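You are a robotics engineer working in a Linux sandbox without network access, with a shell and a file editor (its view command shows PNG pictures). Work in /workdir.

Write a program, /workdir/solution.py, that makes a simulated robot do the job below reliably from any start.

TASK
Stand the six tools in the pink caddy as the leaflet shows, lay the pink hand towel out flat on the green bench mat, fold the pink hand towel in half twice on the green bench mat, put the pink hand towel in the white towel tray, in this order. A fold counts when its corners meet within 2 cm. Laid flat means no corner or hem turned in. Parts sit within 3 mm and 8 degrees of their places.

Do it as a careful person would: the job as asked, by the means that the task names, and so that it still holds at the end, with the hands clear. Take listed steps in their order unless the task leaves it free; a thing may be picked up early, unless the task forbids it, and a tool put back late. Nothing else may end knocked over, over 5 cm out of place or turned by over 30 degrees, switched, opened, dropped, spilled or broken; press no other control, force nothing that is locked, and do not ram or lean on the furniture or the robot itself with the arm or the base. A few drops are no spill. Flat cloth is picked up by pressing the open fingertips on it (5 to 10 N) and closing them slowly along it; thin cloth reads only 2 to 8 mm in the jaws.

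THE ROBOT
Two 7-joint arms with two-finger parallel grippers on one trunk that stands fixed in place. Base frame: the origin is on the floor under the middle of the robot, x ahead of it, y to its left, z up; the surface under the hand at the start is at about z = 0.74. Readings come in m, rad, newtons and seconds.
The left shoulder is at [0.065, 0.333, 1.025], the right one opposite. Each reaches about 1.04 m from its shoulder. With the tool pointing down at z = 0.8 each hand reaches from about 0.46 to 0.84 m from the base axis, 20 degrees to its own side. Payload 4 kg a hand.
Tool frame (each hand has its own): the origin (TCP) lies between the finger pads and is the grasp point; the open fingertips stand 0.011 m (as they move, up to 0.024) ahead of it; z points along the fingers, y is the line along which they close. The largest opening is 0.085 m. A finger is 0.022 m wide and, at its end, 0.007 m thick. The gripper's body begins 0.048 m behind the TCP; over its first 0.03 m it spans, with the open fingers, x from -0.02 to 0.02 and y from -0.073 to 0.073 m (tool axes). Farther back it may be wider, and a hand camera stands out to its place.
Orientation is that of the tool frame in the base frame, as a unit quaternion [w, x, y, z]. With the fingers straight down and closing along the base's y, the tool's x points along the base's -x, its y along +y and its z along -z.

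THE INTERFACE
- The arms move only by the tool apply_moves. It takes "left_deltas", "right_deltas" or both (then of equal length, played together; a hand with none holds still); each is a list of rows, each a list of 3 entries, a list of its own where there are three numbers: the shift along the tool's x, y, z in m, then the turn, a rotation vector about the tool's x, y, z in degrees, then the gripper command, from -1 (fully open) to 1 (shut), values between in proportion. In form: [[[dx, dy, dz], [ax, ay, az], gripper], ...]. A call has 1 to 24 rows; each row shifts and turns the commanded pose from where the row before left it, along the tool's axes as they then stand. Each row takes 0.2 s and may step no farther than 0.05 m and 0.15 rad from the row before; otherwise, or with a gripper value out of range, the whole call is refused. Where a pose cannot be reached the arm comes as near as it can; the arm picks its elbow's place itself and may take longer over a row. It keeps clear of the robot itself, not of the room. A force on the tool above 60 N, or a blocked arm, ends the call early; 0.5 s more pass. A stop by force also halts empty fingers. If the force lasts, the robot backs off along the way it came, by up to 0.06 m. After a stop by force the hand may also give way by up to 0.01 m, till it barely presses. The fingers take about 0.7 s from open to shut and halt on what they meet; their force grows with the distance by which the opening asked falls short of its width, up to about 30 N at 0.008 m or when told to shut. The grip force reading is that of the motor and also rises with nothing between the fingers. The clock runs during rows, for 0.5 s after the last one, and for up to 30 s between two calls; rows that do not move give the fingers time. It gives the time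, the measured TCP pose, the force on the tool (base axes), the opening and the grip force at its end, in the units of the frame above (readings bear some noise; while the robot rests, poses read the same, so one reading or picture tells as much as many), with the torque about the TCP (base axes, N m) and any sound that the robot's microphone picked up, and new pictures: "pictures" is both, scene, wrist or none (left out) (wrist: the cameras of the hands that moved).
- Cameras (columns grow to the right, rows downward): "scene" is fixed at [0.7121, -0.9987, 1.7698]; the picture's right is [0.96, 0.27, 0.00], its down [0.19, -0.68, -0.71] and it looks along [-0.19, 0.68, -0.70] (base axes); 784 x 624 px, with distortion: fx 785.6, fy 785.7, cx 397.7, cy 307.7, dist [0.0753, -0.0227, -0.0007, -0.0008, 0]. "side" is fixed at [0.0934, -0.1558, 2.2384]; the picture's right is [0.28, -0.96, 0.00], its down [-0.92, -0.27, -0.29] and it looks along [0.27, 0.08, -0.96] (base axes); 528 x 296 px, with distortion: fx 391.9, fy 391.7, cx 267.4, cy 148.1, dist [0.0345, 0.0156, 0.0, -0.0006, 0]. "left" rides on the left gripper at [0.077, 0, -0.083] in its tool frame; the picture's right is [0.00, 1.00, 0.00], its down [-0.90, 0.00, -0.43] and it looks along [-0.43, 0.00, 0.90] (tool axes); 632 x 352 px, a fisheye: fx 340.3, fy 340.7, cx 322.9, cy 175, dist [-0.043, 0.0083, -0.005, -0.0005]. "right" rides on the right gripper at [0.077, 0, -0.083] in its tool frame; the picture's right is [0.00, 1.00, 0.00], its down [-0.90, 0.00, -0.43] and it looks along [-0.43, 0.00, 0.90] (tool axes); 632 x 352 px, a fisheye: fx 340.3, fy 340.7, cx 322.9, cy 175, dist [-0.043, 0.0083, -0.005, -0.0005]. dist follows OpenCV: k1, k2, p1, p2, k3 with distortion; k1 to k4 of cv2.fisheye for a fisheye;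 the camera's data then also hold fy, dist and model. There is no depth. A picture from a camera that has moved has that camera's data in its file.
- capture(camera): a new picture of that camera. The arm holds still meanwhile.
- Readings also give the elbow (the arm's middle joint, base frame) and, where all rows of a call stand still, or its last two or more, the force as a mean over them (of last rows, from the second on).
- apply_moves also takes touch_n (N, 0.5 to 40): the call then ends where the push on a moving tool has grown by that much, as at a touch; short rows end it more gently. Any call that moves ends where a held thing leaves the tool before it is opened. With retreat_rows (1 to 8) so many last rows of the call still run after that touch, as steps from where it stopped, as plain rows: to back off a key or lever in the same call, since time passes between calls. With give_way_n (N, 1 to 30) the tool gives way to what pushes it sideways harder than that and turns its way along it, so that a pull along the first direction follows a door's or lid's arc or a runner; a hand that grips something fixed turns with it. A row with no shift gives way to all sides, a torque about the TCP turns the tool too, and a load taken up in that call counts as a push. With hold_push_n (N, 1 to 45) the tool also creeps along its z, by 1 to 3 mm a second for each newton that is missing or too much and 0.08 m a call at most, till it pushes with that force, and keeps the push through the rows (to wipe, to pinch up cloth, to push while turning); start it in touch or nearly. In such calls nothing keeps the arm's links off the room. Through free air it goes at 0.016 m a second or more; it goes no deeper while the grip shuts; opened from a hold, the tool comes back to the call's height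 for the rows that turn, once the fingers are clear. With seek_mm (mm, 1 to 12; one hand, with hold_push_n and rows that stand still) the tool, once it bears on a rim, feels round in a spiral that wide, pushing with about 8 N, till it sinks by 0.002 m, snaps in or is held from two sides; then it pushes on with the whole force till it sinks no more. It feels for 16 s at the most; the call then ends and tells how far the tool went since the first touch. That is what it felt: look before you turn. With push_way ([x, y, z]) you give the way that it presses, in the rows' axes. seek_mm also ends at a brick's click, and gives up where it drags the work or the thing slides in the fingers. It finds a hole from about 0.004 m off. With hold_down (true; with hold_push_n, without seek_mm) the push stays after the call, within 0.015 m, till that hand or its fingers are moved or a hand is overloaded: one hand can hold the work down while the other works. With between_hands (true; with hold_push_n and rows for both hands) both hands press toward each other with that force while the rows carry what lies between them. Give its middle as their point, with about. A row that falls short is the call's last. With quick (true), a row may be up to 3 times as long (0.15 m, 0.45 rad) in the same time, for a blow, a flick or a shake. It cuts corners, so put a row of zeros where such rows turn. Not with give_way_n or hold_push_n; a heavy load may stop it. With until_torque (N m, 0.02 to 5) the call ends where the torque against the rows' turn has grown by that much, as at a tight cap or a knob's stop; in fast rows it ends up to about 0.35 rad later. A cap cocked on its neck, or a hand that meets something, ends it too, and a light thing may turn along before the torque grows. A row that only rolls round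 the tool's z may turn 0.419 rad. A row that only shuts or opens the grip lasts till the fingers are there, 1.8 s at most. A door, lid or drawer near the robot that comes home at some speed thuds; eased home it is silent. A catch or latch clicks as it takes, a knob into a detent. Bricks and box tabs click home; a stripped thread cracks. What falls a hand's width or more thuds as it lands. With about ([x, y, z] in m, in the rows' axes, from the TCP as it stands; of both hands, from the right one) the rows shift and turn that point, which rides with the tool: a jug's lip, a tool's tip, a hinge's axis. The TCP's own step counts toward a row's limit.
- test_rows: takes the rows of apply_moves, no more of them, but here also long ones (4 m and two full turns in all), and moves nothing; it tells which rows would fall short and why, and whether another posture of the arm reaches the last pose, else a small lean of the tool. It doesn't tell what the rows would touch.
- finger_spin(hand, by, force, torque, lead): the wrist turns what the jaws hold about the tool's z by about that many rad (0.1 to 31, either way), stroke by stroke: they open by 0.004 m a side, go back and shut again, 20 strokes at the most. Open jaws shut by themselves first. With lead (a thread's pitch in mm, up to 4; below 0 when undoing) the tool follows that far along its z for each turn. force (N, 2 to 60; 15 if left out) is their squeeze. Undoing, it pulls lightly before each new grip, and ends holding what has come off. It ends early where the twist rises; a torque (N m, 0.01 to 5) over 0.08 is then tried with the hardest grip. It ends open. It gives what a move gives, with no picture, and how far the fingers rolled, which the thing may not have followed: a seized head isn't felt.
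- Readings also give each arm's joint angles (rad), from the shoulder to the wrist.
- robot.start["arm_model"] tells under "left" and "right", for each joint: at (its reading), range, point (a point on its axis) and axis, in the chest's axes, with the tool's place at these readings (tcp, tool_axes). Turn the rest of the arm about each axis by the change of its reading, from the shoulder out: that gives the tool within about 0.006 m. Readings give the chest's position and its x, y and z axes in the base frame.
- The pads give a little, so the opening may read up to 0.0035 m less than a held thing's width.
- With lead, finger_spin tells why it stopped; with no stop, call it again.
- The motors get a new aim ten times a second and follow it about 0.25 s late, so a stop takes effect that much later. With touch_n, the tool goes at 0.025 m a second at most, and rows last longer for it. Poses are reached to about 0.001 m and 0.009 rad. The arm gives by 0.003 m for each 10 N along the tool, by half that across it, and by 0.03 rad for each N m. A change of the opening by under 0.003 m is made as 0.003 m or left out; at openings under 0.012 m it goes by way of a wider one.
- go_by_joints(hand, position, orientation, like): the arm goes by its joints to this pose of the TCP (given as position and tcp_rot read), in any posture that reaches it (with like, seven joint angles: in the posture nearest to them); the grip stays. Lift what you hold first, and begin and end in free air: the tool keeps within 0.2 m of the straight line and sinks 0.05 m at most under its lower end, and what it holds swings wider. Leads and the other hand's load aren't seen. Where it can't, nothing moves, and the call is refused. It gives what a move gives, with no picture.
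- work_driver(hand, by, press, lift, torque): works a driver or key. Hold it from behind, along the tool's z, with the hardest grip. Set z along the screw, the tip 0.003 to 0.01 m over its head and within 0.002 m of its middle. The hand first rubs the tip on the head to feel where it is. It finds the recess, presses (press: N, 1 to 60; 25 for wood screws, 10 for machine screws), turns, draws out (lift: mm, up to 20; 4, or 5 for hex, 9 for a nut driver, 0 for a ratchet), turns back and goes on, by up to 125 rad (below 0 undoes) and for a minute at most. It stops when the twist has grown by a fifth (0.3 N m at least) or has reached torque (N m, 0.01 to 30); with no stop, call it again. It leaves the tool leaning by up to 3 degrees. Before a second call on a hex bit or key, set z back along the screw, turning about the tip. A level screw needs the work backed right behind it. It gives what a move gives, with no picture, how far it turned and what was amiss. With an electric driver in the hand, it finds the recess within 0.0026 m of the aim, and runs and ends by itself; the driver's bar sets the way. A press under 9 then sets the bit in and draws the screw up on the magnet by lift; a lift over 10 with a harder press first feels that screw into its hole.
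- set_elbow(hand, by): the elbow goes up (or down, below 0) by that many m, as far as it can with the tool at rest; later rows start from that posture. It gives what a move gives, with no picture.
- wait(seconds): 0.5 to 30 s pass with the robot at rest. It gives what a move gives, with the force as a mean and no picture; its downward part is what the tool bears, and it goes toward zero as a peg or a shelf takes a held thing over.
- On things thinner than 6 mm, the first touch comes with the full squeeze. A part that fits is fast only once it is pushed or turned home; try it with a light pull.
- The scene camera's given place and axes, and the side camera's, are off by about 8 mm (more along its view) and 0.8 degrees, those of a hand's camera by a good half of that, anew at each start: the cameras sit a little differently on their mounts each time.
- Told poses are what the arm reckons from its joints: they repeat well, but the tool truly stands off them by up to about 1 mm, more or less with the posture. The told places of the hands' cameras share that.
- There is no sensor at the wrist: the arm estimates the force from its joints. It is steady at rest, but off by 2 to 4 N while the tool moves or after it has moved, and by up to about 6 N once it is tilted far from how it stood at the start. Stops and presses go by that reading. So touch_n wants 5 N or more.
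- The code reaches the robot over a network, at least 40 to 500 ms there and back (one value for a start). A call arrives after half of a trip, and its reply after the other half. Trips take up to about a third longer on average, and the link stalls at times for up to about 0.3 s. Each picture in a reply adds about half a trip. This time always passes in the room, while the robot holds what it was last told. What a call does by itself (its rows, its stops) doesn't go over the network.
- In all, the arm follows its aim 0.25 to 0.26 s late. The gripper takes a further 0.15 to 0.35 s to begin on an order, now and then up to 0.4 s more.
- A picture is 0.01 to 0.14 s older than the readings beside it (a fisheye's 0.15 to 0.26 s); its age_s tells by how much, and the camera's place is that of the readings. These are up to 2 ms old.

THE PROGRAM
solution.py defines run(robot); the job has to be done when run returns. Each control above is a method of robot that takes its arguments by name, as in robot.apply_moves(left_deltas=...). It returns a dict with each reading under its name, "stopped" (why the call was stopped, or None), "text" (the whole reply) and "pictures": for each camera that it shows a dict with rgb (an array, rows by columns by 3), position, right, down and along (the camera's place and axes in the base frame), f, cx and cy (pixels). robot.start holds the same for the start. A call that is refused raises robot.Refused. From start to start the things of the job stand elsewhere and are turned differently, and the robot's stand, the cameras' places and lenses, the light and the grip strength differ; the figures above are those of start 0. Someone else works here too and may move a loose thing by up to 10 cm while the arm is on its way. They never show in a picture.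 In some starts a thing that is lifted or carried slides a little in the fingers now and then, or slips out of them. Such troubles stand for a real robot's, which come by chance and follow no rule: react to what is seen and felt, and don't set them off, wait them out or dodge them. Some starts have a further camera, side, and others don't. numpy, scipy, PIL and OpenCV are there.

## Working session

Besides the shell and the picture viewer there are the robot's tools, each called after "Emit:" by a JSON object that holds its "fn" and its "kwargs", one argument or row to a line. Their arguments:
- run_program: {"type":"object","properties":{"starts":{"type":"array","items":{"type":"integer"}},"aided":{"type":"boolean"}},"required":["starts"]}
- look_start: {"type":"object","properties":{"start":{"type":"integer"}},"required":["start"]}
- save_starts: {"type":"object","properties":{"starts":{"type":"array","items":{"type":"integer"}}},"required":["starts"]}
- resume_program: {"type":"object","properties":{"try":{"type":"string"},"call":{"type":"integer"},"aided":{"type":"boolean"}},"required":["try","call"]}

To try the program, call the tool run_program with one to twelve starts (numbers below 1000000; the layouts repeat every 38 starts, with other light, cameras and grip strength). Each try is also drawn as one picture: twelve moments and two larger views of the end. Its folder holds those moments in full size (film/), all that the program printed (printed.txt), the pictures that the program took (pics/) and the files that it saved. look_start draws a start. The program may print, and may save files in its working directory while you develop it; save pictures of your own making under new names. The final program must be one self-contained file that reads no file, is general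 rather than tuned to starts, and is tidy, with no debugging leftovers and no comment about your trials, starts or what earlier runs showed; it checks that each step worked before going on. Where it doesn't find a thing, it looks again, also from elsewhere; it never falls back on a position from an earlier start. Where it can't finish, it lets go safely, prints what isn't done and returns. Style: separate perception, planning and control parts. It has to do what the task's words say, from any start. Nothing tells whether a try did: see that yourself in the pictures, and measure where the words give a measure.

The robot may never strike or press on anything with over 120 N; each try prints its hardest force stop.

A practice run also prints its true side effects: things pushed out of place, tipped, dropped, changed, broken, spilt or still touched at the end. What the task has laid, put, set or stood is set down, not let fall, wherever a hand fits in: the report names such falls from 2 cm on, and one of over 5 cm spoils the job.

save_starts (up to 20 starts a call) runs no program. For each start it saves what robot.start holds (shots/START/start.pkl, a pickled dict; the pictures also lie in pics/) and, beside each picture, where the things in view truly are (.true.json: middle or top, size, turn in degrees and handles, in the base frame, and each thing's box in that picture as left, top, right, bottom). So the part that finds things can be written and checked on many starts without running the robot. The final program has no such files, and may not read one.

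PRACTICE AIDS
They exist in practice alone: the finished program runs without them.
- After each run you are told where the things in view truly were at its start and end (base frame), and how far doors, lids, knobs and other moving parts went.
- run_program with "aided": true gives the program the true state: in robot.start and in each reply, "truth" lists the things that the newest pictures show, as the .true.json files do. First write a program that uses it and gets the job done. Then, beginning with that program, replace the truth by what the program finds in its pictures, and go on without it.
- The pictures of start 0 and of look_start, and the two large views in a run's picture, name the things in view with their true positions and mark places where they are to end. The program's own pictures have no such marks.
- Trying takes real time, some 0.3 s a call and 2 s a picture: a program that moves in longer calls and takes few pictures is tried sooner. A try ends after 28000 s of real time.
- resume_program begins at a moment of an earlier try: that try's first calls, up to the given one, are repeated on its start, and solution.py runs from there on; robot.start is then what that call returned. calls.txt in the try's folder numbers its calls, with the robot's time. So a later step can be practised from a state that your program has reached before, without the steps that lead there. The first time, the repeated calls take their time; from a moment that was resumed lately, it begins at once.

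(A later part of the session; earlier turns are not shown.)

```bash
cd /workdir && cat src/d_kin.py src/d_plan.py
```

```text
# ======================================================================================
# Planning
# ======================================================================================

class ArmModel:
    """Kinematics of one arm, from the model that the robot tells at the start."""

    def __init__(self, start, hand):
        model, chest = start["arm_model"][hand], np.array(start["chest position"])
        self.home = np.array(model["at"])
        self.limits = np.array(model["range"])
        self.points = np.array(model["point"]) + chest
        self.axes = unit(model["axis"])
        self.cross = [np.cross(np.eye(3), axis) for axis in self.axes]
        u, _, v = np.linalg.svd(np.array(model["tool_axes"]).T)
        self.tool = Pose(np.array(model["tcp"]) + chest, u @ v)
        self.shoulder = self.points[1]
        self.mirror = -np.sign(self.axes[0][2])

    def forward(self, q):
        """The tool's pose, and each joint's place and axis."""
        R, t = np.eye(3), np.zeros(3)
        points, axes = np.zeros((7, 3)), np.zeros((7, 3))
        for i, (angle, K) in enumerate(zip(q - self.home, self.cross)):
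            points[i], axes[i] = R @ self.points[i] + t, R @ self.axes[i]
            R = R + R @ (math.sin(angle) * K + (1 - math.cos(angle)) * K @ K)
            t = points[i] - R @ self.points[i]
        return Pose(t, R) @ self.tool, points, axes

    def refine(self, pose, q, locked=()):
        """Joint angles near q that reach the pose, or None."""
        q = np.array(q, float)
        for _ in range(25):
            now, points, axes = self.forward(q)
            error = np.r_[pose.p - now.p, 0.3 * now.R @ now.turn_to(pose)]
            if np.linalg.norm(error) < 5e-4:
                return q
            J = np.vstack([np.cross(axes, now.p - points).T, 0.3 * axes.T])
            J[:, list(locked)] = 0
            step = J.T @ np.linalg.solve(J @ J.T + 1e-4 * np.eye(6), error)
            q += step * min(1.0, 0.6 / (np.abs(step).max() + 1e-9))
        return None

    def posture(self, pose, swing=0.0):
        """The elbow-up posture for a pose (swing above 0 moves the elbow inward), or None."""
        wrist = pose.p - TCP_TO_WRIST * pose.R[:, 2] - self.shoulder
        span = np.linalg.norm(wrist)
        if not 0.245 < span < UPPER_ARM + FOREARM - 0.004:
            return None
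        bend = math.acos((span ** 2 - UPPER_ARM ** 2 - FOREARM ** 2) / (2 * UPPER_ARM * FOREARM))
        lean = math.acos(wrist[2] / span) - math.asin(FOREARM * math.sin(bend) / span)
        q = np.array([-self.mirror * math.atan2(wrist[1], wrist[0]), lean, swing, bend, 0.0,
                      max(0.4, math.pi - lean - bend), 0.0])
        now, _, axes = self.forward(q)
        x_now, x_goal = now.R[:, 0], pose.R[:, 0]
        q[6] = math.atan2(np.cross(x_now, x_goal) @ axes[6], x_now @ x_goal)
        q = self.refine(pose, q, locked=[2])
        if q is None:
            return None
        q[[4, 6]] = wrap(q[[4, 6]], 2 * math.pi)
        return q if self.joint_margin(q) > 0.03 else None

    def within_reach(self, pose):
        """The pose, drawn level toward the shoulder as far as the arm's length demands."""
        wrist = pose.p - TCP_TO_WRIST * pose.R[:, 2] - self.shoulder
        room = math.sqrt(max((UPPER_ARM + FOREARM - 0.012) ** 2 - wrist[2] ** 2, 0.0))
        return pose.shifted(unit(wrist * [1, 1, 0]) * min(0.0, room - np.linalg.norm(wrist[:2])))

    def balls(self, q):
        """Centres and radii of balls that cover the arm down to the gripper."""
        tool, points, _ = self.forward(q)
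        knots = np.array([points[1], points[3], points[5], tool.to_world([0, 0, -0.2])])
        along = np.linspace(0, 3, 19)
        centres = np.stack([np.interp(along, range(4), knots[:, k]) for k in range(3)], axis=1)
        return centres, np.interp(along, [0, 0.3, 0.7, 1, 1.3, 1.7, 2, 2.5, 3],
                                  [0.075, 0.055, 0.055, 0.075, 0.052, 0.05, 0.068, 0.052, 0.047])

    def joint_margin(self, q):
        return float(np.minimum(q - self.limits[:, 0], self.limits[:, 1] - q).min())

    def follow(self, q, poses):
        """The postures that the arm takes along straight moves through the poses, or None."""
        postures, now = [], self.forward(q)[0]
        for goal in poses:
            count = steps_between(now, goal, 0.06, 0.3)
            for i in range(count):
                q = self.refine(now.toward(goal, (i + 1) / count), q)
                if q is None or self.joint_margin(q) < 0.03:
                    return None
                postures.append(q)
            now = goal
        return postures


def steps_between(a, b, shift, turn):
    return max(1, math.ceil(np.linalg.norm(b.p - a.p) / shift), math.ceil(np.linalg.norm(a.turn_to(b)) / turn))



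# ---------------------------------------------------------------- keeping clear

AMPLE = 0.03
CEILING = BENCH_Z + CADDY_FLOOR + max(tool.height for tool in TOOLS) + 0.025
ORIGIN = Pose(np.zeros(3))


def lowest(load, pose):
    """The height of the lowest point of a load (shapes with their poses in the hand's frame)."""
    return min((pose @ place).to_world(shape.wireframe)[:, 2].min() for shape, place in load.items())


def gap_between(shape, pose, other, other_pose):
    """The least distance between two things, up to AMPLE."""
    relative = other_pose.inverse() @ pose
    points = relative.to_world(shape.wireframe)
    low, high = other.wireframe.min(axis=0) - 0.05, other.wireframe.max(axis=0) + 0.05
    points = points[((points > low) & (points < high)).all(axis=1)]
    if not len(points):
        return AMPLE
    return min(AMPLE, other.gaps(points).min(), shape.gaps(relative.to_local(other.wireframe)).min())


class Surroundings:
    """What one arm has to keep clear of: things, furniture and the other arm."""

    def __init__(self, arm, things, other_arm, other_joints):
        self.arm, self.mat, self.things = arm, things[MAT], without(things)
        self.other_balls = other_arm.balls(other_joints)
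        self.other_hand = other_arm.forward(other_joints)[0]

    def fixed_gap(self, points, radii=0.0):
        return min((FURNITURE.gaps(self.mat.to_local(points)) - radii).min(), (ROBOT_STAND.gaps(points) - radii).min())

    def gap(self, pose, load, q=None, ignore=()):
        """The least distance from the hand and its load, and with q from the arm, to anything."""
        gaps = [AMPLE]
        for shape, place in load.items():
            gaps.append(self.fixed_gap((pose @ place).to_world(shape.wireframe)))
            gaps += [gap_between(shape, pose @ place, *thing) for thing in self.things.items() if thing[0] not in ignore]
            gaps.append(gap_between(shape, pose @ place, gripper(FULL_OPENING), self.other_hand))
        if q is not None:
            centres, radii = self.arm.balls(q)
            gaps += [self.fixed_gap(centres[4:], radii[4:]), gap_of_balls((centres, radii), self.other_balls)]
        return min(gaps)

    def leaflet_gap(self, pose, load):
        return min(LEAFLET_SPACE.gaps(self.mat.to_local((pose @ place).to_world(shape.wireframe))).min()
                   for shape, place in load.items())

    def ascent(self, pose, load, extra=0.0):
        """Poses that lead from this one up to where the hand and its load pass over everything."""
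        rise = CEILING + extra - lowest(load, pose)
        heights = np.linspace(0, rise, math.ceil(rise / 0.025) + 1)[1:] if rise > 0.005 else []
        return [self.arm.within_reach(pose.raised(height)) for height in heights]


def gap_of_balls(first, second):
    distances = np.linalg.norm(first[0][:, None] - second[0][None], axis=-1)
    return (distances - first[1][:, None] - second[1][None]).min()


@dataclass
class Route:
    """Straight moves up, a swing of the joints (or a straight move) to above the goal, straight moves down."""
    up: list
    over: Pose
    posture: np.ndarray
    down: list
    gap: float
    straight: bool


def plan_route(around, start, q, goal, load):
    """The clearest way from the start, with the joints at q, to the goal; None if there is none."""
    arm, best = around.arm, None
    for swing, extra in itertools.product((0.0, 0.5, -0.5), (0.0, 0.04, 0.1)):
        up, down = around.ascent(start, load, extra), ([goal] + around.ascent(goal, load, extra))[::-1]
        lifted, posture = [q] + (arm.follow(q, up) or []), arm.posture(down[0], swing)
        if posture is None or arm.follow(posture, down[1:]) is None:
            continue
        count = math.ceil(np.abs(posture - lifted[-1]).max() / 0.15) + 2
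        gap = AMPLE
        for q_now in np.linspace(lifted[-1], posture, count)[1:]:
            pose = arm.forward(q_now)[0]
            gap = min(gap, around.gap(pose, load, q_now), lowest(load, pose) - BENCH_Z - 0.05,
                      max(around.leaflet_gap(pose, load), 0.0) + 0.008)
        if best is None or gap > best.gap + 0.003:
            best = Route(up, down[0], posture, down[1:], gap, np.abs(posture - lifted[-1]).max() < 0.25)
        if gap > 0.012:
            break
    return best


def plan_journey(around, start, q, goal, load):
    """A clear route to the goal, or two by way of the open air over the mat; else None."""
    def clear(route):
        return route is not None and route.gap > 0.002

    direct = plan_route(around, start, q, goal, load)
    if clear(direct):
        return [direct]
    side = np.sign(around.arm.shoulder[1])
    for y, x, share in itertools.product((0.2, 0.05), (-0.05, 0.05), (0.0, 1.0)):
        stop = Pose(around.mat.p + [x, side * y, 0.3], start.toward(goal, share).R)
        first = plan_route(around, start, q, stop, load)
        second = plan_route(around, first.over, first.posture, goal, load) if clear(first) else None
        if clear(second):
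            return [first, second]
    return None


def plan_look(around, target, yaw, height, pitch=0.0):
    """A hand pose from which its camera sees the target from so high, clear of the fingers."""
    load = {gripper(FULL_OPENING): ORIGIN}
    toward_middle = unit(around.mat.p + [-0.1, 0.1, 0] - at_height(target, BENCH_Z))
    for retreat, lean in itertools.product((0.0, 0.04, 0.08, 0.14, 0.22), (0, 10, -10, 20)):
        R = hand_axes(yaw, pitch + lean)
        ray = R @ rot("y", -17) @ UP
        pose = Pose(at_height(target, BENCH_Z) + ray * height / ray[2] - R @ CAMERA_ON_HAND + retreat * toward_middle, R)
        pose = pose.raised(max(0.0, CEILING - lowest(load, pose)))
        q = around.arm.posture(pose)
        if q is not None and around.arm.joint_margin(q) > 0.1 and q[3] > 0.3:
            if min(around.gap(pose, load, q), around.leaflet_gap(pose, load) + 0.01) > 0.02:
                return pose
    return None


# ---------------------------------------------------------------- gripping and standing tools

PLAY = 0.014
BEST_MERIT = 0.02


@dataclass
class Grip:
    """The hand's turn and pitch against a tool, and how far from its foot the fingertips end."""
    turn: float
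    pitch: float
    height: float

    def spans(self, tool):
        """How far each piece of the tool that comes between the fingers reaches along their line."""
        line = hand_axes(self.turn)[:2, 1]
        return [solid.corners[:, :2] @ line for solid in tool.solids if solid.z1 > self.height]

    def width(self, tool):
        return np.ptp(self.spans(tool)[0])

    def opening(self, tool):
        """The opening with which the fingers come and go."""
        return max(np.ptp(span) for span in self.spans(tool)) + PLAY

    def on(self, tool, pose):
        """The hand's pose for this grip on the tool."""
        R, span, width = hand_axes(self.turn, self.pitch), self.spans(tool)[0], self.width(tool)
        tips = np.array([[x, y, fingertip_reach(width)] for x in (-0.011, 0.011) for y in (-width / 2, width / 2)])
        hand = pose @ Pose(R[:, 1] * (span.max() + span.min()) / 2 + UP * (self.height - (tips @ R[2]).min()), R)
        return hand.raised(max(0.0, BENCH_Z + 0.001 - hand.to_world(tips)[:, 2].min()))


def approach_merit(around, pose, opening, plumb, watched, carried=None):
    """How good it is to come down to this pose: room on the way, and a free view of the watched points.

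    The last stretch, as long as plumb, has to be straight down. None if the pose will not do.
    """
    arm, hand = around.arm, gripper(opening)
    q = arm.posture(pose)
    if q is None or arm.joint_margin(q) < 0.12 or pose.R[2, 2] > -0.25:
        return None
    if np.linalg.norm(arm.within_reach(pose.raised(plumb)).p[:2] - pose.p[:2]) > 1e-4:
        return None
    low_things = [shape for shape in around.things if not isinstance(shape, Tool)]
    behind_fingers = pose.to_world(hand.wireframe[hand.wireframe[:, 2] < -0.02])
    gap = around.gap(pose, {hand: ORIGIN}, q, ignore=low_things)
    if min([gap, behind_fingers[:, 2].min() - BENCH_Z - 0.003]
           + [gap_between(hand, pose, shape, around.things[shape]) for shape in low_things]) < 0.0015:
        return None
    load = {hand: ORIGIN, **(carried or {})}
    way = around.ascent(pose, load, 0.01)
    gap = min([gap] + [around.gap(step, load, ignore=low_things) for step in way[:5]])
    if gap < 0.0015 or arm.follow(q, way) is None:
        return None
    seen = in_sight(watched, pose.raised(plumb).to_world(CAMERA_ON_HAND), without(around.things, *low_things)).mean()
    return min(gap, 0.012) + 0.008 * seen + 0.2 * min(around.leaflet_gap(pose, {hand: ORIGIN}), 0.0)


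def picking_merit(around, tool, pose, grip):
    body = pose.to_world(np.outer(np.linspace(0.4, 1.0, 6), UP * tool.height))
    return approach_merit(around, grip.on(tool, pose), grip.opening(tool), 0.03, body)


def seat_in_caddy(tool, caddy, turn):
    return socket(tool, CADDY, caddy) @ Pose(np.zeros(3), rot("z", turn))


def seating_merit(around, tool, held, opening, turn):
    seat = seat_in_caddy(tool, around.things[CADDY], turn)
    rim = socket(tool, CADDY, around.things[CADDY]).to_world(at_height(tool.hole, CADDY.height - CADDY_FLOOR))
    return approach_merit(around, seat @ held.inverse(), opening, CADDY.height, rim, {tool: held})


def plan_seating(around, tool, pose):
    """The grip that serves best both to pick the tool and to stand it in the caddy, and its turn there."""
    best, most = None, -np.inf
    for tilt in range(max(tool.least_tilt, 0 if stands(pose) else 32), 65, 8):
        if most > 2 * BEST_MERIT - 0.0004 * tilt - 0.002:
            break
        seatings = {}
        flats = tool.flats if stands(pose) else [tool.lying_flat]
        for flat, side, pitch in itertools.product(flats, (0, 180), {tilt, -tilt}):
            grip = Grip(flat + side, pitch, tool.grip_height)
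            held = grip.on(tool, pose).inverse() @ pose
            picking = picking_merit(around, tool, pose, grip)
            for turn in range(0, 360, tool.symmetry) if picking is not None else ():
                key = ((grip.turn + turn) % 360, pitch)
                if key not in seatings:
                    seatings[key] = seating_merit(around, tool, held, grip.opening(tool), turn)
                if seatings[key] is not None:
                    twist = abs(wrap(seat_in_caddy(tool, around.things[CADDY], turn).yaw - pose.yaw)) * stands(pose)
                    merit = picking + seatings[key] - 0.0004 * tilt - 0.00001 * twist
                    if merit > most:
                        best, most = (grip, turn), merit
    return best


def free_spots(things, count):
    """Places on the mat and beside it that are farthest from all things, the freest first."""
    chart = Chart(things[MAT].p[:2] + [-0.13, -0.1], things[MAT].p[:2] + [0.12, 0.5], 0.01)
    room = np.min([off_footprint(shape, pose, chart.xy) if stands(pose)
                   else np.linalg.norm(chart.xy - pose.to_world(UP * shape.height / 2)[:2], axis=-1) - shape.height / 2
                   for shape, pose in without(things).items()], axis=0)
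    spots = []
    while len(spots) < count and room.max() > 0.03:
        spots.append(chart.xy[np.unravel_index(room.argmax(), room.shape)])
        room[np.linalg.norm(chart.xy - spots[-1], axis=-1) < 0.06] = 0
    return spots


def plan_relay(around, tool, pose):
    """For a tool that cannot go to the caddy from where it is: a grip, and a better place to set it down."""
    if stands(pose):
        grips = [Grip(flat + side, sign * (tool.least_tilt + more), tool.grip_height) for more in (0, 16, 32)
                 for flat in tool.flats for side in (0, 180) for sign in (1, -1)]
    else:
        grips = [Grip(tool.lying_flat + side, sign * tilt, 0.2 * tool.height) for tilt in (90, 100, 80, 110, 70, 120)
                 for side in (0, 180) for sign in (1, -1)]
    merits = [picking_merit(around, tool, pose, grip) for grip in grips]
    grips = [grip for grip, merit in sorted(((g, m) for g, m in zip(grips, merits) if m is not None),
                                            key=lambda pair: -round(pair[1], 3))][:3]
    for spot in free_spots({**around.things, MAT: around.mat}, 6) if grips else ():
        toward_robot = heading(around.arm.shoulder[:2] - spot)
        for turn in (0, 30, -30, 60, -60, 90, -90, 120, -120):
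            bearing = toward_robot + turn
            rest = (upright(spot, BENCH_Z, bearing) if stands(pose)
                    else lying(tool, spot - direction(bearing) * tool.height / 2, bearing))
            if min(gap_between(tool, rest, *thing) for thing in around.things.items()) < 0.012:
                continue
            grip = next((grip for grip in grips if picking_merit(around, tool, rest, grip) is not None), None)
            if grip and plan_seating(around, tool, rest):
                return grip, rest
    return None
```

```bash
cd /workdir && cat src/e_rig.py src/e_tools.py src/f_run.py
```

```text
# ======================================================================================
# Control
# ======================================================================================


class Rig:
    """The robot's readings, moves and cameras."""

    def __init__(self, robot):
        self.robot, self.readings = robot, robot.start
        self.arms = {hand: ArmModel(robot.start, hand) for hand in HANDS}
        self.opening = {hand: self.width(hand) if self.width(hand) > 0.03 else 0.0 for hand in HANDS}
        self.aims = {hand: self.pose(hand) for hand in HANDS}
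        self.mount_errors, self.greys = {}, {}

    def pose(self, hand):
        w, x, y, z = self.readings[f"{hand}_tcp_rot"]
        return Pose(self.readings[f"{hand}_position"], Rotation.from_quat([x, y, z, w]).as_matrix())

    def joints(self, hand):
        return np.array(self.readings[f"{hand}_joint angles"])

    def width(self, hand):
        return self.readings[f"{hand}_gripper_width"]

    def force(self, hand):
        return np.array(self.readings[f"{hand}_contact_force"])

    def view(self, camera, picture):
        view = View(picture, self.mount_errors.get(camera), self.greys.get(camera))
        self.greys.setdefault(camera, view.grey)
        if camera in HANDS:
            fingers = gripper(self.width(camera)).solids[:6]
            view.blank_out(fingers, self.pose(camera), 3 if camera in self.mount_errors else 16)
        return view

    def look(self, camera):
        return self.view(camera, self.robot.capture(camera=camera)["pictures"][camera])

    def call(self, control, **arguments):
        """Runs one of the robot's controls. True if it ran to its end."""
        try:
            self.readings = getattr(self.robot, control)(**arguments)
        except self.robot.Refused as refusal:
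            raise Setback(f"a move was refused: {refusal}")
        for hand, aim in self.aims.items():
            now = self.pose(hand)
            if self.readings["stopped"] or np.linalg.norm(aim.p - now.p) + 0.1 * np.linalg.norm(aim.turn_to(now)) > 0.004:
                self.aims[hand] = now
        return not self.readings["stopped"]

    def glide(self, paths, opening=None, step=0.035, rows=1, rest=0, **guards):
        """Moves the hands straight from pose to pose, the fingers going evenly to the opening.

        Each stretch takes at least so many rows; rest rows follow. True if nothing stopped it.
        """
        trail = {hand: [self.aims[hand]] for hand in paths}
        for goals in zip(*paths.values()):
            starts = [trail[hand][-1] for hand in paths]
            count = max([rows] + [steps_between(a, b, step, 0.14) for a, b in zip(starts, goals)])
            for hand, a, b in zip(paths, starts, goals):
                trail[hand] += [a.toward(b, (k + 1) / count) for k in range(count)]
        widths = {}
        for hand, poses in trail.items():
            last = self.opening[hand] if opening is None else opening
            widths[hand] = np.r_[np.linspace(self.opening[hand], last, len(poses)), [last] * rest]
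            poses += poses[-1:] * rest
        return all(self.play({hand: (trail[hand][k:k + 25], widths[hand][k + 1:k + 25]) for hand in paths}, **guards)
                   for k in range(0, len(poses) - 1, 24))

    def play(self, moves, **guards):
        """One call of apply_moves: for each hand its poses, and the openings from the second pose on."""
        rows = {}
        for hand, (poses, widths) in moves.items():
            grips = np.clip(1 - 2 * widths / FULL_OPENING, -1, 1).tolist()
            rows[f"{hand}_deltas"] = [[a.to_local(b.p).tolist(), np.degrees(a.turn_to(b)).tolist(), grip]
                                      for a, b, grip in zip(poses, poses[1:], grips)]
            self.aims[hand], self.opening[hand] = poses[-1], widths[-1]
        return self.call("apply_moves", **rows, **guards)

    def set_fingers(self, hands, opening, rows=1, rest=1, **guards):
        return self.glide({hand: [self.aims[hand]] for hand in hands}, opening, rows=rows, rest=rest, **guards)

    def swing(self, hand, pose, posture):
        x, y, z, w = Rotation.from_matrix(pose.R).as_quat().tolist()
        self.aims[hand] = pose
        return self.call("go_by_joints", hand=hand, position=pose.p.tolist(), orientation=[w, x, y, z],
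                         like=posture.tolist())


def other(hand):
    return HANDS[1 - HANDS.index(hand)]


class Bench:
    """What is known of the things on the bench, and moves that keep clear of them."""

    def __init__(self, rig):
        self.rig, self.things, self.held = rig, {}, {hand: {} for hand in HANDS}

    def around(self, hand, *ignored):
        things = {shape: pose for shape, pose in self.things.items() if shape not in ignored}
        return Surroundings(self.rig.arms[hand], things, self.rig.arms[other(hand)], self.rig.joints(other(hand)))

    def load(self, hand):
        return {gripper(max(self.rig.opening[hand], self.rig.width(hand))): ORIGIN, **self.held[hand]}

    def travel(self, hand, goal):
        """Takes the hand to a pose by way of the free air above the things."""
        rig = self.rig
        routes = plan_journey(self.around(hand), rig.pose(hand), rig.joints(hand), goal, self.load(hand))
        if routes is None:
            raise NoWay(f"the {hand} hand has no clear way")
        for route in routes:
            if route.straight:
                arrived = rig.glide({hand: route.up + [route.over] + route.down})
            else:
                arrived = ((not route.up or rig.glide({hand: route.up})) and rig.swing(hand, route.over, route.posture)
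                           and (not route.down or rig.glide({hand: route.down})))
            if not arrived:
                break
        if np.linalg.norm(rig.pose(hand).p - goal.p) > 0.01:
            raise Setback(f"the {hand} hand was stopped on its way")

    def rise(self, hand):
        way = self.around(hand).ascent(self.rig.pose(hand), self.load(hand))
        if way:
            self.rig.glide({hand: way})

    def look_at(self, hand, target, yaw, height, pitch=0.0):
        """A view of the target, or None where the hand cannot get to such a place."""
        pose = plan_look(self.around(hand), target, yaw, height, pitch)
        if pose is None:
            return None
        if not self.held[hand] and self.rig.opening[hand] < FULL_OPENING:
            self.rise(hand)
            self.rig.set_fingers([hand], FULL_OPENING, rest=0)
        try:
            self.travel(hand, pose)
        except NoWay:
            return None
        return self.rig.look(hand)

    def look_round(self, hand, target, yaws, height):
        views = [self.look_at(hand, target, yaw, height) for yaw in yaws]
        return [view for view in views if view is not None]

    def park(self, hand):
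        """Takes the hand up and to its own side."""
        side = 1 if hand == "left" else -1
        for x, y in itertools.product((-0.08, 0.0, 0.08), (0.33, 0.25)):
            pose = Pose(self.things[MAT].p + [x, side * y, 0.3], hand_axes(180, 10))
            pose = self.rig.arms[hand].within_reach(pose)
            if self.rig.arms[hand].posture(pose) is not None:
                return self.travel(hand, pose)

    def search(self, hand, finder, targets, what):
        """Looks from one place after another till the finder finds its thing in the view."""
        for target, yaw in targets:
            view = self.look_at(hand, target, yaw, 0.42, 12)
            found = None if view is None else finder(view)
            if found is not None:
                return found
        raise Setback(f"the {what} was not found")

    def find_mat(self):
        """Finds the mat, which also places the furniture, and the towel that lies on it."""
        rig = self.rig
        views = [rig.view(camera, picture) for camera, picture in rig.robot.start["pictures"].items()]
        mat = find_mat(views)
        for hand in HANDS if mat is None else ():
            rig.glide({hand: [rig.pose(hand).raised(0.06) @ Pose(np.zeros(3), rot("y", 15))]})
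            views += [rig.look(hand), rig.look("scene")]
            mat = find_mat(views)
        if mat is None:
            raise Setback("the mat was not found")
        self.things[MAT] = mat
        outline = towel_outline(views, mat, BENCH_Z + 0.015)
        if outline is not None:
            self.things.update([heap_of(outline)])


# ---------------------------------------------------------------- filling the caddy


class CaddyJob:
    """Stands the tools in the caddy, with the left hand."""

    hand = "left"

    def __init__(self, bench):
        self.bench, self.rig, self.things = bench, bench.rig, bench.things
        self.seated, self.grip_width, self.opening, self.picked_at, self.gripped = [], 0.0, 0.0, None, None

    # Finding the things

    def places_to_look(self):
        mat = self.things[MAT].p
        return [(mat + [x, y, 0], yaw) for x, y, yaw in
                [(0, 0.33, 180), (-0.1, 0.33, 90), (0.1, 0.33, 150), (-0.1, 0.1, 180), (0, 0.48, 90), (0.05, -0.1, 180)]]

    def find_holders(self):
        def both(view):
            found = {shape: find_holder(shape, [view], without(self.things, *TOOLS) | {MAT: self.things[MAT]})
                     for shape in missing}
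            self.things.update({shape: pose for shape, pose in found.items() if pose is not None})
            missing[:] = [shape for shape, pose in found.items() if pose is None]
            return None if missing else True

        missing = [CADDY, BOARD]
        self.bench.search(self.hand, both, self.places_to_look(), "caddy or the board")
        self.things.update({tool: socket(tool, CADDY, self.things[CADDY]) for tool in self.seated})

    def calibrate(self):
        """Finds how the hand's camera sits, from views of the caddy from three sides."""
        for height in (0.25, 0.29):
            views = self.bench.look_round(self.hand, self.things[CADDY].p, (180, 100, 20), height)
            error, poses, fit = calibrate(views, self.things, [CADDY, MAT])
            if len(views) > 1 and fit.share > 0.5:
                self.rig.mount_errors[self.hand] = error
                self.things.update(poses)
                return
            self.find_holders()
        raise Setback("the hand's camera could not be set against the caddy")

    def find_tools(self):
        """Finds the board and all tools that are not yet in the caddy."""
        missing = [tool for tool in TOOLS if tool not in self.seated]
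        for tool in missing:
            self.things.pop(tool, None)
        middles = [self.things[BOARD].p, self.things[CADDY].p] + [place for place, _ in self.places_to_look()[:4]]
        for k, middle in enumerate(middles):
            views = self.bench.look_round(self.hand, middle, (20, 100, 180)[::1 if k % 2 == 0 else -1], 0.33)
            if k == 0:
                board = find_holder(BOARD, views, self.things)
                self.things[BOARD] = self.things[BOARD] if board is None else board
            for tool in list(missing):
                pose = find_tool(tool, views, self.things)
                if pose is not None:
                    self.things[tool] = pose
                    missing.remove(tool)
            if not missing:
                return
        raise Setback(f"the {missing[0].name} was not found")

    def still_there(self, shape, view, exact=True):
        """Checks in the view that a thing has not been moved, and refines its pose where the view allows."""
        hand = self.rig.pose(self.hand)
        things = self.things | {tool: hand @ held for tool, held in self.bench.held[self.hand].items()}
        pose, fit = track(shape, self.things[shape], [view], things, leeway=(0.002, 0.002, 0.1 if shape in TOOLS else 0.02))
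        if fit.expected < 30:
            return True
        if exact and fit.share > 0.4:
            self.things[shape] = pose
        return fit.share > (0.25 if exact else 0.08)

    # Handling one tool

    def pick(self, tool, grip):
        bench, rig, hand = self.bench, self.rig, self.hand
        goal, width, self.opening = grip.on(tool, self.things[tool]), grip.width(tool), grip.opening(tool)
        view = bench.look_at(hand, self.things[tool].to_world(UP * tool.height / 2), wrap(goal.yaw + 180), 0.27)
        if view is not None and not all(self.still_there(shape, view, shape is tool) for shape in (BOARD, *TOOLS)):
            raise Setback("something has been moved")
        goal = grip.on(tool, self.things[tool])
        top = self.things[tool].to_world(tool.wireframe)[:, 2].max()
        above = top + 0.012 - lowest({gripper(self.opening): ORIGIN}, goal)
        rig.set_fingers([hand], self.opening, rest=0)
        bench.travel(hand, rig.arms[hand].within_reach(goal.raised(above)))
        if not self.still_there(tool, rig.look(hand)):
            raise Setback(f"the {tool.name} has been moved")
        goal = grip.on(tool, self.things[tool])
        rig.glide({hand: [rig.arms[hand].within_reach(goal.raised(above)), goal]}, step=0.005, touch_n=9)
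        if rig.pose(hand).p[2] - goal.p[2] > 0.003:
            raise Setback(f"the fingers met something above the {tool.name}")
        rig.set_fingers([hand], max(0.0, width - 0.01), rows=5, rest=2)
        if not width - tool.squash < rig.width(hand) < width + 0.0015 or rig.width(hand) < 0.0005:
            rig.set_fingers([hand], self.opening)
            bench.rise(hand)
            raise Setback(f"the {tool.name} is not rightly between the pads")
        self.picked_at = pose = self.things.pop(tool)
        bench.held[hand][tool] = Pose(rig.pose(hand).p, goal.R).inverse() @ pose.shifted(
            goal.R[:, 1] * (goal.R[:, 1] @ (rig.pose(hand).p - goal.p)))
        self.grip_width, self.gripped = rig.width(hand), bench.held[hand][tool]
        rig.glide({hand: [rig.pose(hand).raised(0.03)]}, step=0.012)

    def look_at_load(self, tool, tipped):
        """Checks that the tool is still in the hand, and finds how it sits there. Gives the view."""
        if self.rig.width(self.hand) < self.grip_width - 0.002:
            raise Setback(f"the {tool.name} has slipped out")
        view = self.rig.look(self.hand)
        self.bench.held[self.hand][tool] = find_held(tool, self.gripped, self.rig.pose(self.hand), view, tipped) or self.gripped
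        return view

    def release(self, tool):
        bench, rig, hand = self.bench, self.rig, self.hand
        self.things[tool] = rig.pose(hand) @ bench.held[hand].pop(tool)
        rig.set_fingers([hand], self.opening, rows=3)
        bench.rise(hand)

    def seat(self, tool, turn):
        """Stands the held tool in its socket."""
        bench, rig, hand = self.bench, self.rig, self.hand
        depth = CADDY.height - CADDY_FLOOR

        def goal(height):
            return seat_in_caddy(tool, self.things[CADDY], turn).raised(height) @ bench.held[hand][tool].inverse()

        def foot_height():
            return (rig.pose(hand) @ bench.held[hand][tool]).p[2] - BENCH_Z - CADDY_FLOOR

        for attempt in range(3):
            bench.travel(hand, bench.around(hand).ascent(goal(depth), bench.load(hand))[-1])
            if not self.still_there(CADDY, self.look_at_load(tool, attempt > 0)):
                self.find_holders()
                continue
            bench.travel(hand, goal(depth + 0.012))
            if not self.still_there(CADDY, self.look_at_load(tool, attempt > 0)):
                continue
            rig.glide({hand: [goal(depth + 0.006), goal(-0.002)]}, step=0.004, touch_n=8)
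            if foot_height() > depth - 0.005:
                down = rig.pose(hand).R.T @ -UP
                rig.set_fingers([hand], None, rows=4, rest=0, hold_push_n=12, seek_mm=4, push_way=down.tolist())
            if 0.003 < foot_height() < depth - 0.003:
                rig.glide({hand: [rig.pose(hand).raised(-foot_height() - 0.002)]}, step=0.004, touch_n=20)
            if foot_height() < 0.012:
                return self.release(tool)
            rig.glide({hand: [rig.pose(hand).raised(depth + 0.012 - foot_height())]}, step=0.01)
        raise Setback(f"the {tool.name} does not go into its socket")

    def set_down(self, tool, rest):
        """Sets the held tool down on the bench."""
        bench, rig, hand = self.bench, self.rig, self.hand
        goal = rest @ bench.held[hand][tool].inverse()
        bench.travel(hand, goal.raised(0.035))
        rig.glide({hand: [goal.raised(-0.003)]}, step=0.003, touch_n=6)
        self.release(tool)

    def stands_in_caddy(self, tool):
        """Looks whether the tool stands on the floor of its socket."""
        self.rig.set_fingers([self.hand], FULL_OPENING, rest=2)
        view = self.rig.look(self.hand)
        self.things[tool] = socket(tool, CADDY, self.things[CADDY])
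        return self.still_there(tool, view)

    def stand(self, tool):
        trouble = None
        for _ in range(4):
            try:
                if trouble:
                    self.start_afresh(tool)
                trouble = None
                around = self.bench.around(self.hand, tool)
                plan = plan_seating(around, tool, self.things[tool])
                if plan is None:
                    relay = plan_relay(around, tool, self.things[tool])
                    if relay is None:
                        raise Setback(f"the {tool.name} cannot be gripped where it is")
                    self.pick(tool, relay[0])
                    self.set_down(tool, relay[1])
                    continue
                self.pick(tool, plan[0])
                self.seat(tool, plan[1])
                if self.stands_in_caddy(tool):
                    return self.seated.append(tool)
                raise Setback(f"the {tool.name} does not stand in its socket")
            except Setback as setback:
                trouble = setback
        raise trouble

    def put_back(self):
        """Sets what is still in the hand down where it came from."""
        held = self.bench.held[self.hand]
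        if self.rig.width(self.hand) < self.grip_width - 0.002:
            held.clear()
        for tool in list(held):
            self.set_down(tool, self.picked_at)

    def start_afresh(self, tool):
        self.put_back()
        self.bench.rise(self.hand)
        self.find_holders()
        self.find_tools()

    def run(self):
        self.bench.park(other(self.hand))
        self.find_holders()
        self.calibrate()
        self.find_tools()
        for tool in TOOLS:
            self.stand(tool)


def run(robot):
    bench = Bench(Rig(robot))
    try:
        bench.find_mat()
        CaddyJob(bench).run()
    except Setback as setback:
        print(f"Not done: {setback}.")
```

```bash
cd /workdir && cat dev/hooks.py dev/ed.py dev/lg.sh dev/build.sh dev/t3.py; cat dev/lib.py dev/L.py; ls runs | tail -40
```

```text
# ---- development logging
import time as _time
_LOG = open("log.txt", "a"); _T = {}; _t0 = _time.time(); _RIG = []
np.set_printoptions(precision=4, suppress=True, linewidth=200)
def log(*a):
    print(f"{_RIG[0].readings['time'] if _RIG else 0:6.1f} {_time.time()-_t0:5.0f}", *a, file=_LOG, flush=True)
def _note(r):
    for x in r.get("truth") or []: _T[x["name"]] = x
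_NAMES = {"caddy": "manicure caddy", "parts board": "left manicure caddy parts board"}
def _tr(shape):
    x = _T.get(_NAMES.get(shape.name, shape.name))
    return "" if not x or "centre" not in x else f"TRUE {x['centre']} yaw {x.get('yaw')} tilt {x.get('tilt')} z {x.get('foot_top_z')}"
def _ps(P): return "None" if P is None else f"{P.p} yaw {P.yaw:.1f} z {P.R[:,2].round(3)}"
def _wrap(owner, name, after=None, before=None):
    f = owner[name] if isinstance(owner, dict) else getattr(owner, name)
    def g(*a, **k):
        if before: before(*a, **k)
        r = f(*a, **k)
        if after: after(r, *a, **k)
        return r
    if isinstance(owner, dict): owner[name] = g
    else: setattr(owner, name, g)
_N = [0]
def _called(r, rig, control, **k):
    L = rig.readings; _note(L); _N[0] += 1
    hands = [h for h in HANDS if h + "_deltas" in k or k.get("hand") == h]
    n = max([len(v) for kk, v in k.items() if kk.endswith("_deltas")] or [0])
    g = {kk: v for kk, v in k.items() if kk in ("touch_n", "hold_push_n", "seek_mm", "quick")}
    extra = [l[:200] for l in L["text"].split("\n") if l and not l.startswith(("left_", "right_", "time", "chest", "left joints", "right joints", "stops so", "hardest"))]
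    log(f"  #{_N[0]} {control[:5]} {n or ''} {g or ''}", *[f"| {h[0]} {L[h+'_position']} e={((rig.pose(h).p-rig.aims[h].p)*1e3).round(1)} {np.degrees(rig.aims[h].turn_to(rig.pose(h))).round(1)} F={L[h+'_contact_force']} w={L[h+'_gripper_width']} gf={L[h+'_finger_force']}" for h in hands], (L["stopped"] or "")[:60], [x for x in extra if not x.startswith("stopped in row")] or "")
_wrap(Rig, "call", _called)
def _init(r, rig, robot):
    _RIG[:] = [rig]; _note(robot.start); cap = robot.capture
    def capture(**k):
        x = cap(**k); _note(x); _N[0] += 1; log(f"  #{_N[0]} capture", k["camera"]); return x
    try: robot.capture = capture
    except Exception as e: log("no capture hook", e)
_wrap(Rig, "__init__", _init)
G = globals()
_QUIET = [0]
def _loud(name, after):
    def before(*a, **k): _QUIET[0] += 1
    def aft(r, *a, **k): _QUIET[0] -= 1; after(r, *a, **k)
    _wrap(G, name, aft, before)
_loud("find_holder", lambda r, sh, *a: log("find", sh.name, _ps(r), _tr(sh)))
_loud("find_tool", lambda r, sh, *a: log("find", sh.name, _ps(r), _tr(sh)))
_wrap(G, "find_mat", lambda r, *a: log("mat", _ps(r)))
_wrap(G, "find_tray", lambda r, *a: log("tray", _ps(r), _T.get("towel tray")))
_wrap(G, "track", lambda r, sh, *a, **k: _QUIET[0] or log("track", sh.name, r[1].met, "/", r[1].expected, (r[1].values * 1000).round(1), _ps(r[0]), _tr(sh)))
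_wrap(G, "calibrate", lambda r, *a, **k: log("calibrate", (r[2].values * 1000).round(1), r[2].met, "/", r[2].expected))
def _held(r, tool, held, hand, view, tipped):
    x = _T.get(tool.name) or {}
    def e(P): return None if P is None or not x else ((np.array(x["centre"]) - (hand @ P).to_world(UP * tool.height / 2)) * 1e3).round(1)
    log("INHAND", tool.name, "true-nominal", e(held), "true-fit", e(r), "fit tip", r and np.degrees(held.turn_to(r)).round(0), "tilt", x.get("tilt"), "yaw", x and round(wrap(x["yaw"] - (hand @ held).yaw, tool.symmetry), 1))
    _dump("held", tool=tool.name, held=(held.p, held.R), hand=(hand.p, hand.R), view=view.src)
_wrap(G, "find_held", _held)
_wrap(G, "plan_seating", lambda r, a, tool, pose: log("plan", tool.name, r))
_wrap(G, "plan_relay", lambda r, a, tool, pose: log("relay", tool.name, r and (r[0], _ps(r[1]))))
_wrap(G, "plan_route", lambda r, *a: (r is None or r.gap < 0.012) and log("route gap", r and r.gap))
def _sb(self, *a): Exception.__init__(self, *a); log("SETBACK", *a)
Setback.__init__ = _sb

import pickle as _pk
def _viewed(r, rig, camera, picture): r.src = (dict(picture), rig.mount_errors.get(camera), rig.greys.get(camera), rig.width(camera) if camera in HANDS else None, (rig.pose(camera).p, rig.pose(camera).R) if camera in HANDS else None)
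_wrap(Rig, "view", _viewed)
def _dump(kind, **k):
    with open(f"d{_N[0]:03d}_{kind}.pkl", "wb") as f: _pk.dump(dict(k, truth=dict(_T)), f)
def sub(f,a,b,n=1):
    f='/workdir/'+(f if '/' in f else f'src/{f}.py'); s=open(f).read(); assert s.count(a)>=1,(f,a); open(f,'w').write(s.replace(a,b) if n==0 else s.replace(a,b,n))
def cut(f,a,b,new):
    f='/workdir/'+(f if '/' in f else f'src/{f}.py'); s=open(f).read(); i=s.index(a); j=s.index(b,i) if b else len(s); open(f,'w').write(s[:i]+new+s[j:])
#!/bin/bash
# lg.sh run from to : compact log between call numbers
awk -v a="#$2" -v b="#$3" '$3==a{p=1} p{print} $3==b{exit}' /workdir/runs/$1/log.txt | sed -E 's/^ +//; s/ +/ /g; s/ z \[0\. 0\. 1\.\]//; s/ tilt 0//; s/stopped in row ([0-9]+).*/STOP\1/; s/0\.([0-9]{3})/.\1/g' | grep -v " capture " | cut -d' ' -f1,3- | cut -c1-${4:-250}
#!/bin/bash
# build.sh [extra dev files...]
cd /workdir; for f in $(cat dev/parts.txt); do cat src/$f.py; done > solution.py
for f in "$@"; do cat dev/$f.py >> solution.py; done
python3 -m py_compile solution.py && wc -l solution.py
exec(open('/workdir/dev/L.py').read())
print(len(gripper(.03).wireframe),[len(t.wireframe) for t in TOOLS+[CADDY,BOARD]])
eye=np.array([0.077,0,-0.083])
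for s in (map(int,sys.argv[1:]) if sys.argv[1:] else range(28)):
    T=truth(s); W=true_world(T); D=load(s); A={h:ArmModel(D,h) for h in HANDS}
    for t in TOOLS:
        x=T.get(t.name)
        if x and x['tilt']:
            b={10:170,18:0,23:180}[s]; W[t]=lying(t,np.array(x['centre'][:2])-direction(b)*.04,b)
    qr=A['right'].posture(Pose(W[MAT].p+[-0.08,-0.3,0.3],hand_axes(180)))
    o=f"{s}"; t0=time.time()
    for t in TOOLS:
        if t not in W: o+=' ?'; continue
        ar=Surroundings(A['left'],{k:v for k,v in W.items() if k is not t},A['right'],qr)
        p=plan_seating(ar,t,W[t])
        o+=f" | {t.name.split()[-1]} "+('NONE' if p is None else f"p{p[0].pitch}")
        if p is None:
            r=plan_relay(ar,t,W[t]); o+=f" relay {r and (r[0],r[1].p,r[1].R[:,2],plan_seating(ar,t,r[1]))}"
        W[t]=socket(t,CADDY,W[CADDY])
    print(o,f"{time.time()-t0:.1f}s",flush=True)
import json,glob,pickle,sys,os,time
sys.path.insert(0,'/workdir/dev')
for _f in open('/workdir/dev/parts.txt').read().split(): exec(compile(open(f'/workdir/src/{_f}.py').read(),_f,'exec'))
from mont import mont,load
from tab import truth
np.set_printoptions(precision=4,suppress=True,linewidth=200)
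def rundir(run): return glob.glob(f'/workdir/runs/{run}')[0]
def readpic(f):
    d=json.load(open(f[:-4]+'.json')); d['rgb']=cv2.imread(f)[...,::-1].copy(); d['file']=f; return d
def pic(run,name): return readpic(f'{rundir(run)}/pics/{name}.png')
def pics(run,cam): return [readpic(f) for f in sorted(glob.glob(f'{rundir(run)}/pics/*_{cam}.png'))]
def ortho(v,o,ax,ay,w,h,res):
    g=np.array(o)+np.arange(w)[None,:,None]*res*np.array(ax)+np.arange(h)[:,None,None]*res*np.array(ay)
    uv=v.project(g).astype(np.float32); return cv2.remap(v.rgb,uv[...,0],uv[...,1],cv2.INTER_LINEAR)
def save(ims,cols=1,name='v'):
    if not isinstance(ims,list): ims=[ims]
    cv2.imwrite(f'/workdir/view/{name}.png',mont([i[...,::-1] for i in ims],cols))
exec(open('/workdir/dev/lib.py').read())
cal=pickle.load(open('/workdir/dev/cal005.pkl','rb'))
TN={t.name:t for t in TOOLS}
def true_world(T):
    W={}
    for t in TOOLS:
        x=T.get(t.name)
        if x and not x['tilt']: W[t]=upright(x['centre'],x['foot_top_z'][0],x['yaw'])
    for sh,n in((CADDY,'manicure caddy'),(BOARD,'left manicure caddy parts board')): W[sh]=upright(T[n]['centre'],0.74,T[n]['yaw'])
    W[MAT]=upright(T['green bench mat']['top'],0.74,0); W[TRAY]=upright(T['towel tray']['top'],0.74,T['towel tray']['yaw'])
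    return W
def overlay(s,sc=2,im=None,col=(0,255,255)):
    if im is None: im=cv2.resize(s.view.rgb,None,fx=sc,fy=sc,interpolation=cv2.INTER_CUBIC)
    for pts,al,c,mid,h in expected_edges(s):
        for u in s.view.project(s.pose.to_world(pts),s.camera): cv2.circle(im,(int((u[0]+.5)*sc),int((u[1]+.5)*sc)),1 if sc>2 else 0,col,-1)
    return im
def draw(v,W,sc=2):
    im=None
    for sh,P in W.items(): im=overlay(Sighting(v,sh,P,without(W,sh)),sc,im)
    return im

def err(P,Q,per=360):
    if P is None: return 'None'
    return f"({(P.p[0]-Q.p[0])*1e3:.1f},{(P.p[1]-Q.p[1])*1e3:.1f},{(P.p[2]-Q.p[2])*1e3:.0f},{wrap(P.yaw-Q.yaw,per):.1f})"

def mkview(src):
    p,me,g,w,H=src; v=View(p,me,g)
    if H is not None: v.blank_out(gripper(w).solids[:6],Pose(*H),3)
    return v
def helds(pat):
    for f in sorted(glob.glob(f'/workdir/runs/{pat}_held.pkl')):
        d=pickle.load(open(f,'rb')); d['f']=f.split('/')[-2][:12]+'/'+f.split('/')[-1][:4]; d['tool']=TN[d['tool']]; d['held']=Pose(*d['held']); d['hand']=Pose(*d['hand']); yield d
def mount(run):
    l=[x for x in open(rundir(run)+'/log.txt') if ' calibrate' in x][0]; return np.array([float(t) for t in l.split('[')[1].split(']')[0].split()][:6])*1e-3
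def views(run,cam='left'):
    P=pics(run,cam); g=View(P[0]).grey; me=mount(run) if cam=='left' else None
    for p in P[1:]:
        v=View(p,me,g); v.file=p['file']; yield v
def crop(im,uv,half,sc):
    im=cv2.copyMakeBorder(im,half*sc,half*sc,half*sc,half*sc,0); x,y=int(uv[0]*sc),int(uv[1]*sc); return im[y:y+2*half*sc,x:x+2*half*sc]
003_start1
004_start1
005_start0
005_start1
005_start5
005_start7
006_start0
006_start1
006_start10
006_start24
007_start0
007_start1
007_start2
007_start3
007_start4
007_start5
007_start6
007_start7
008_start11
008_start12
008_start13
008_start14
008_start15
008_start16
008_start8
008_start9
009_start13
009_start16
009_start17
009_start18
```

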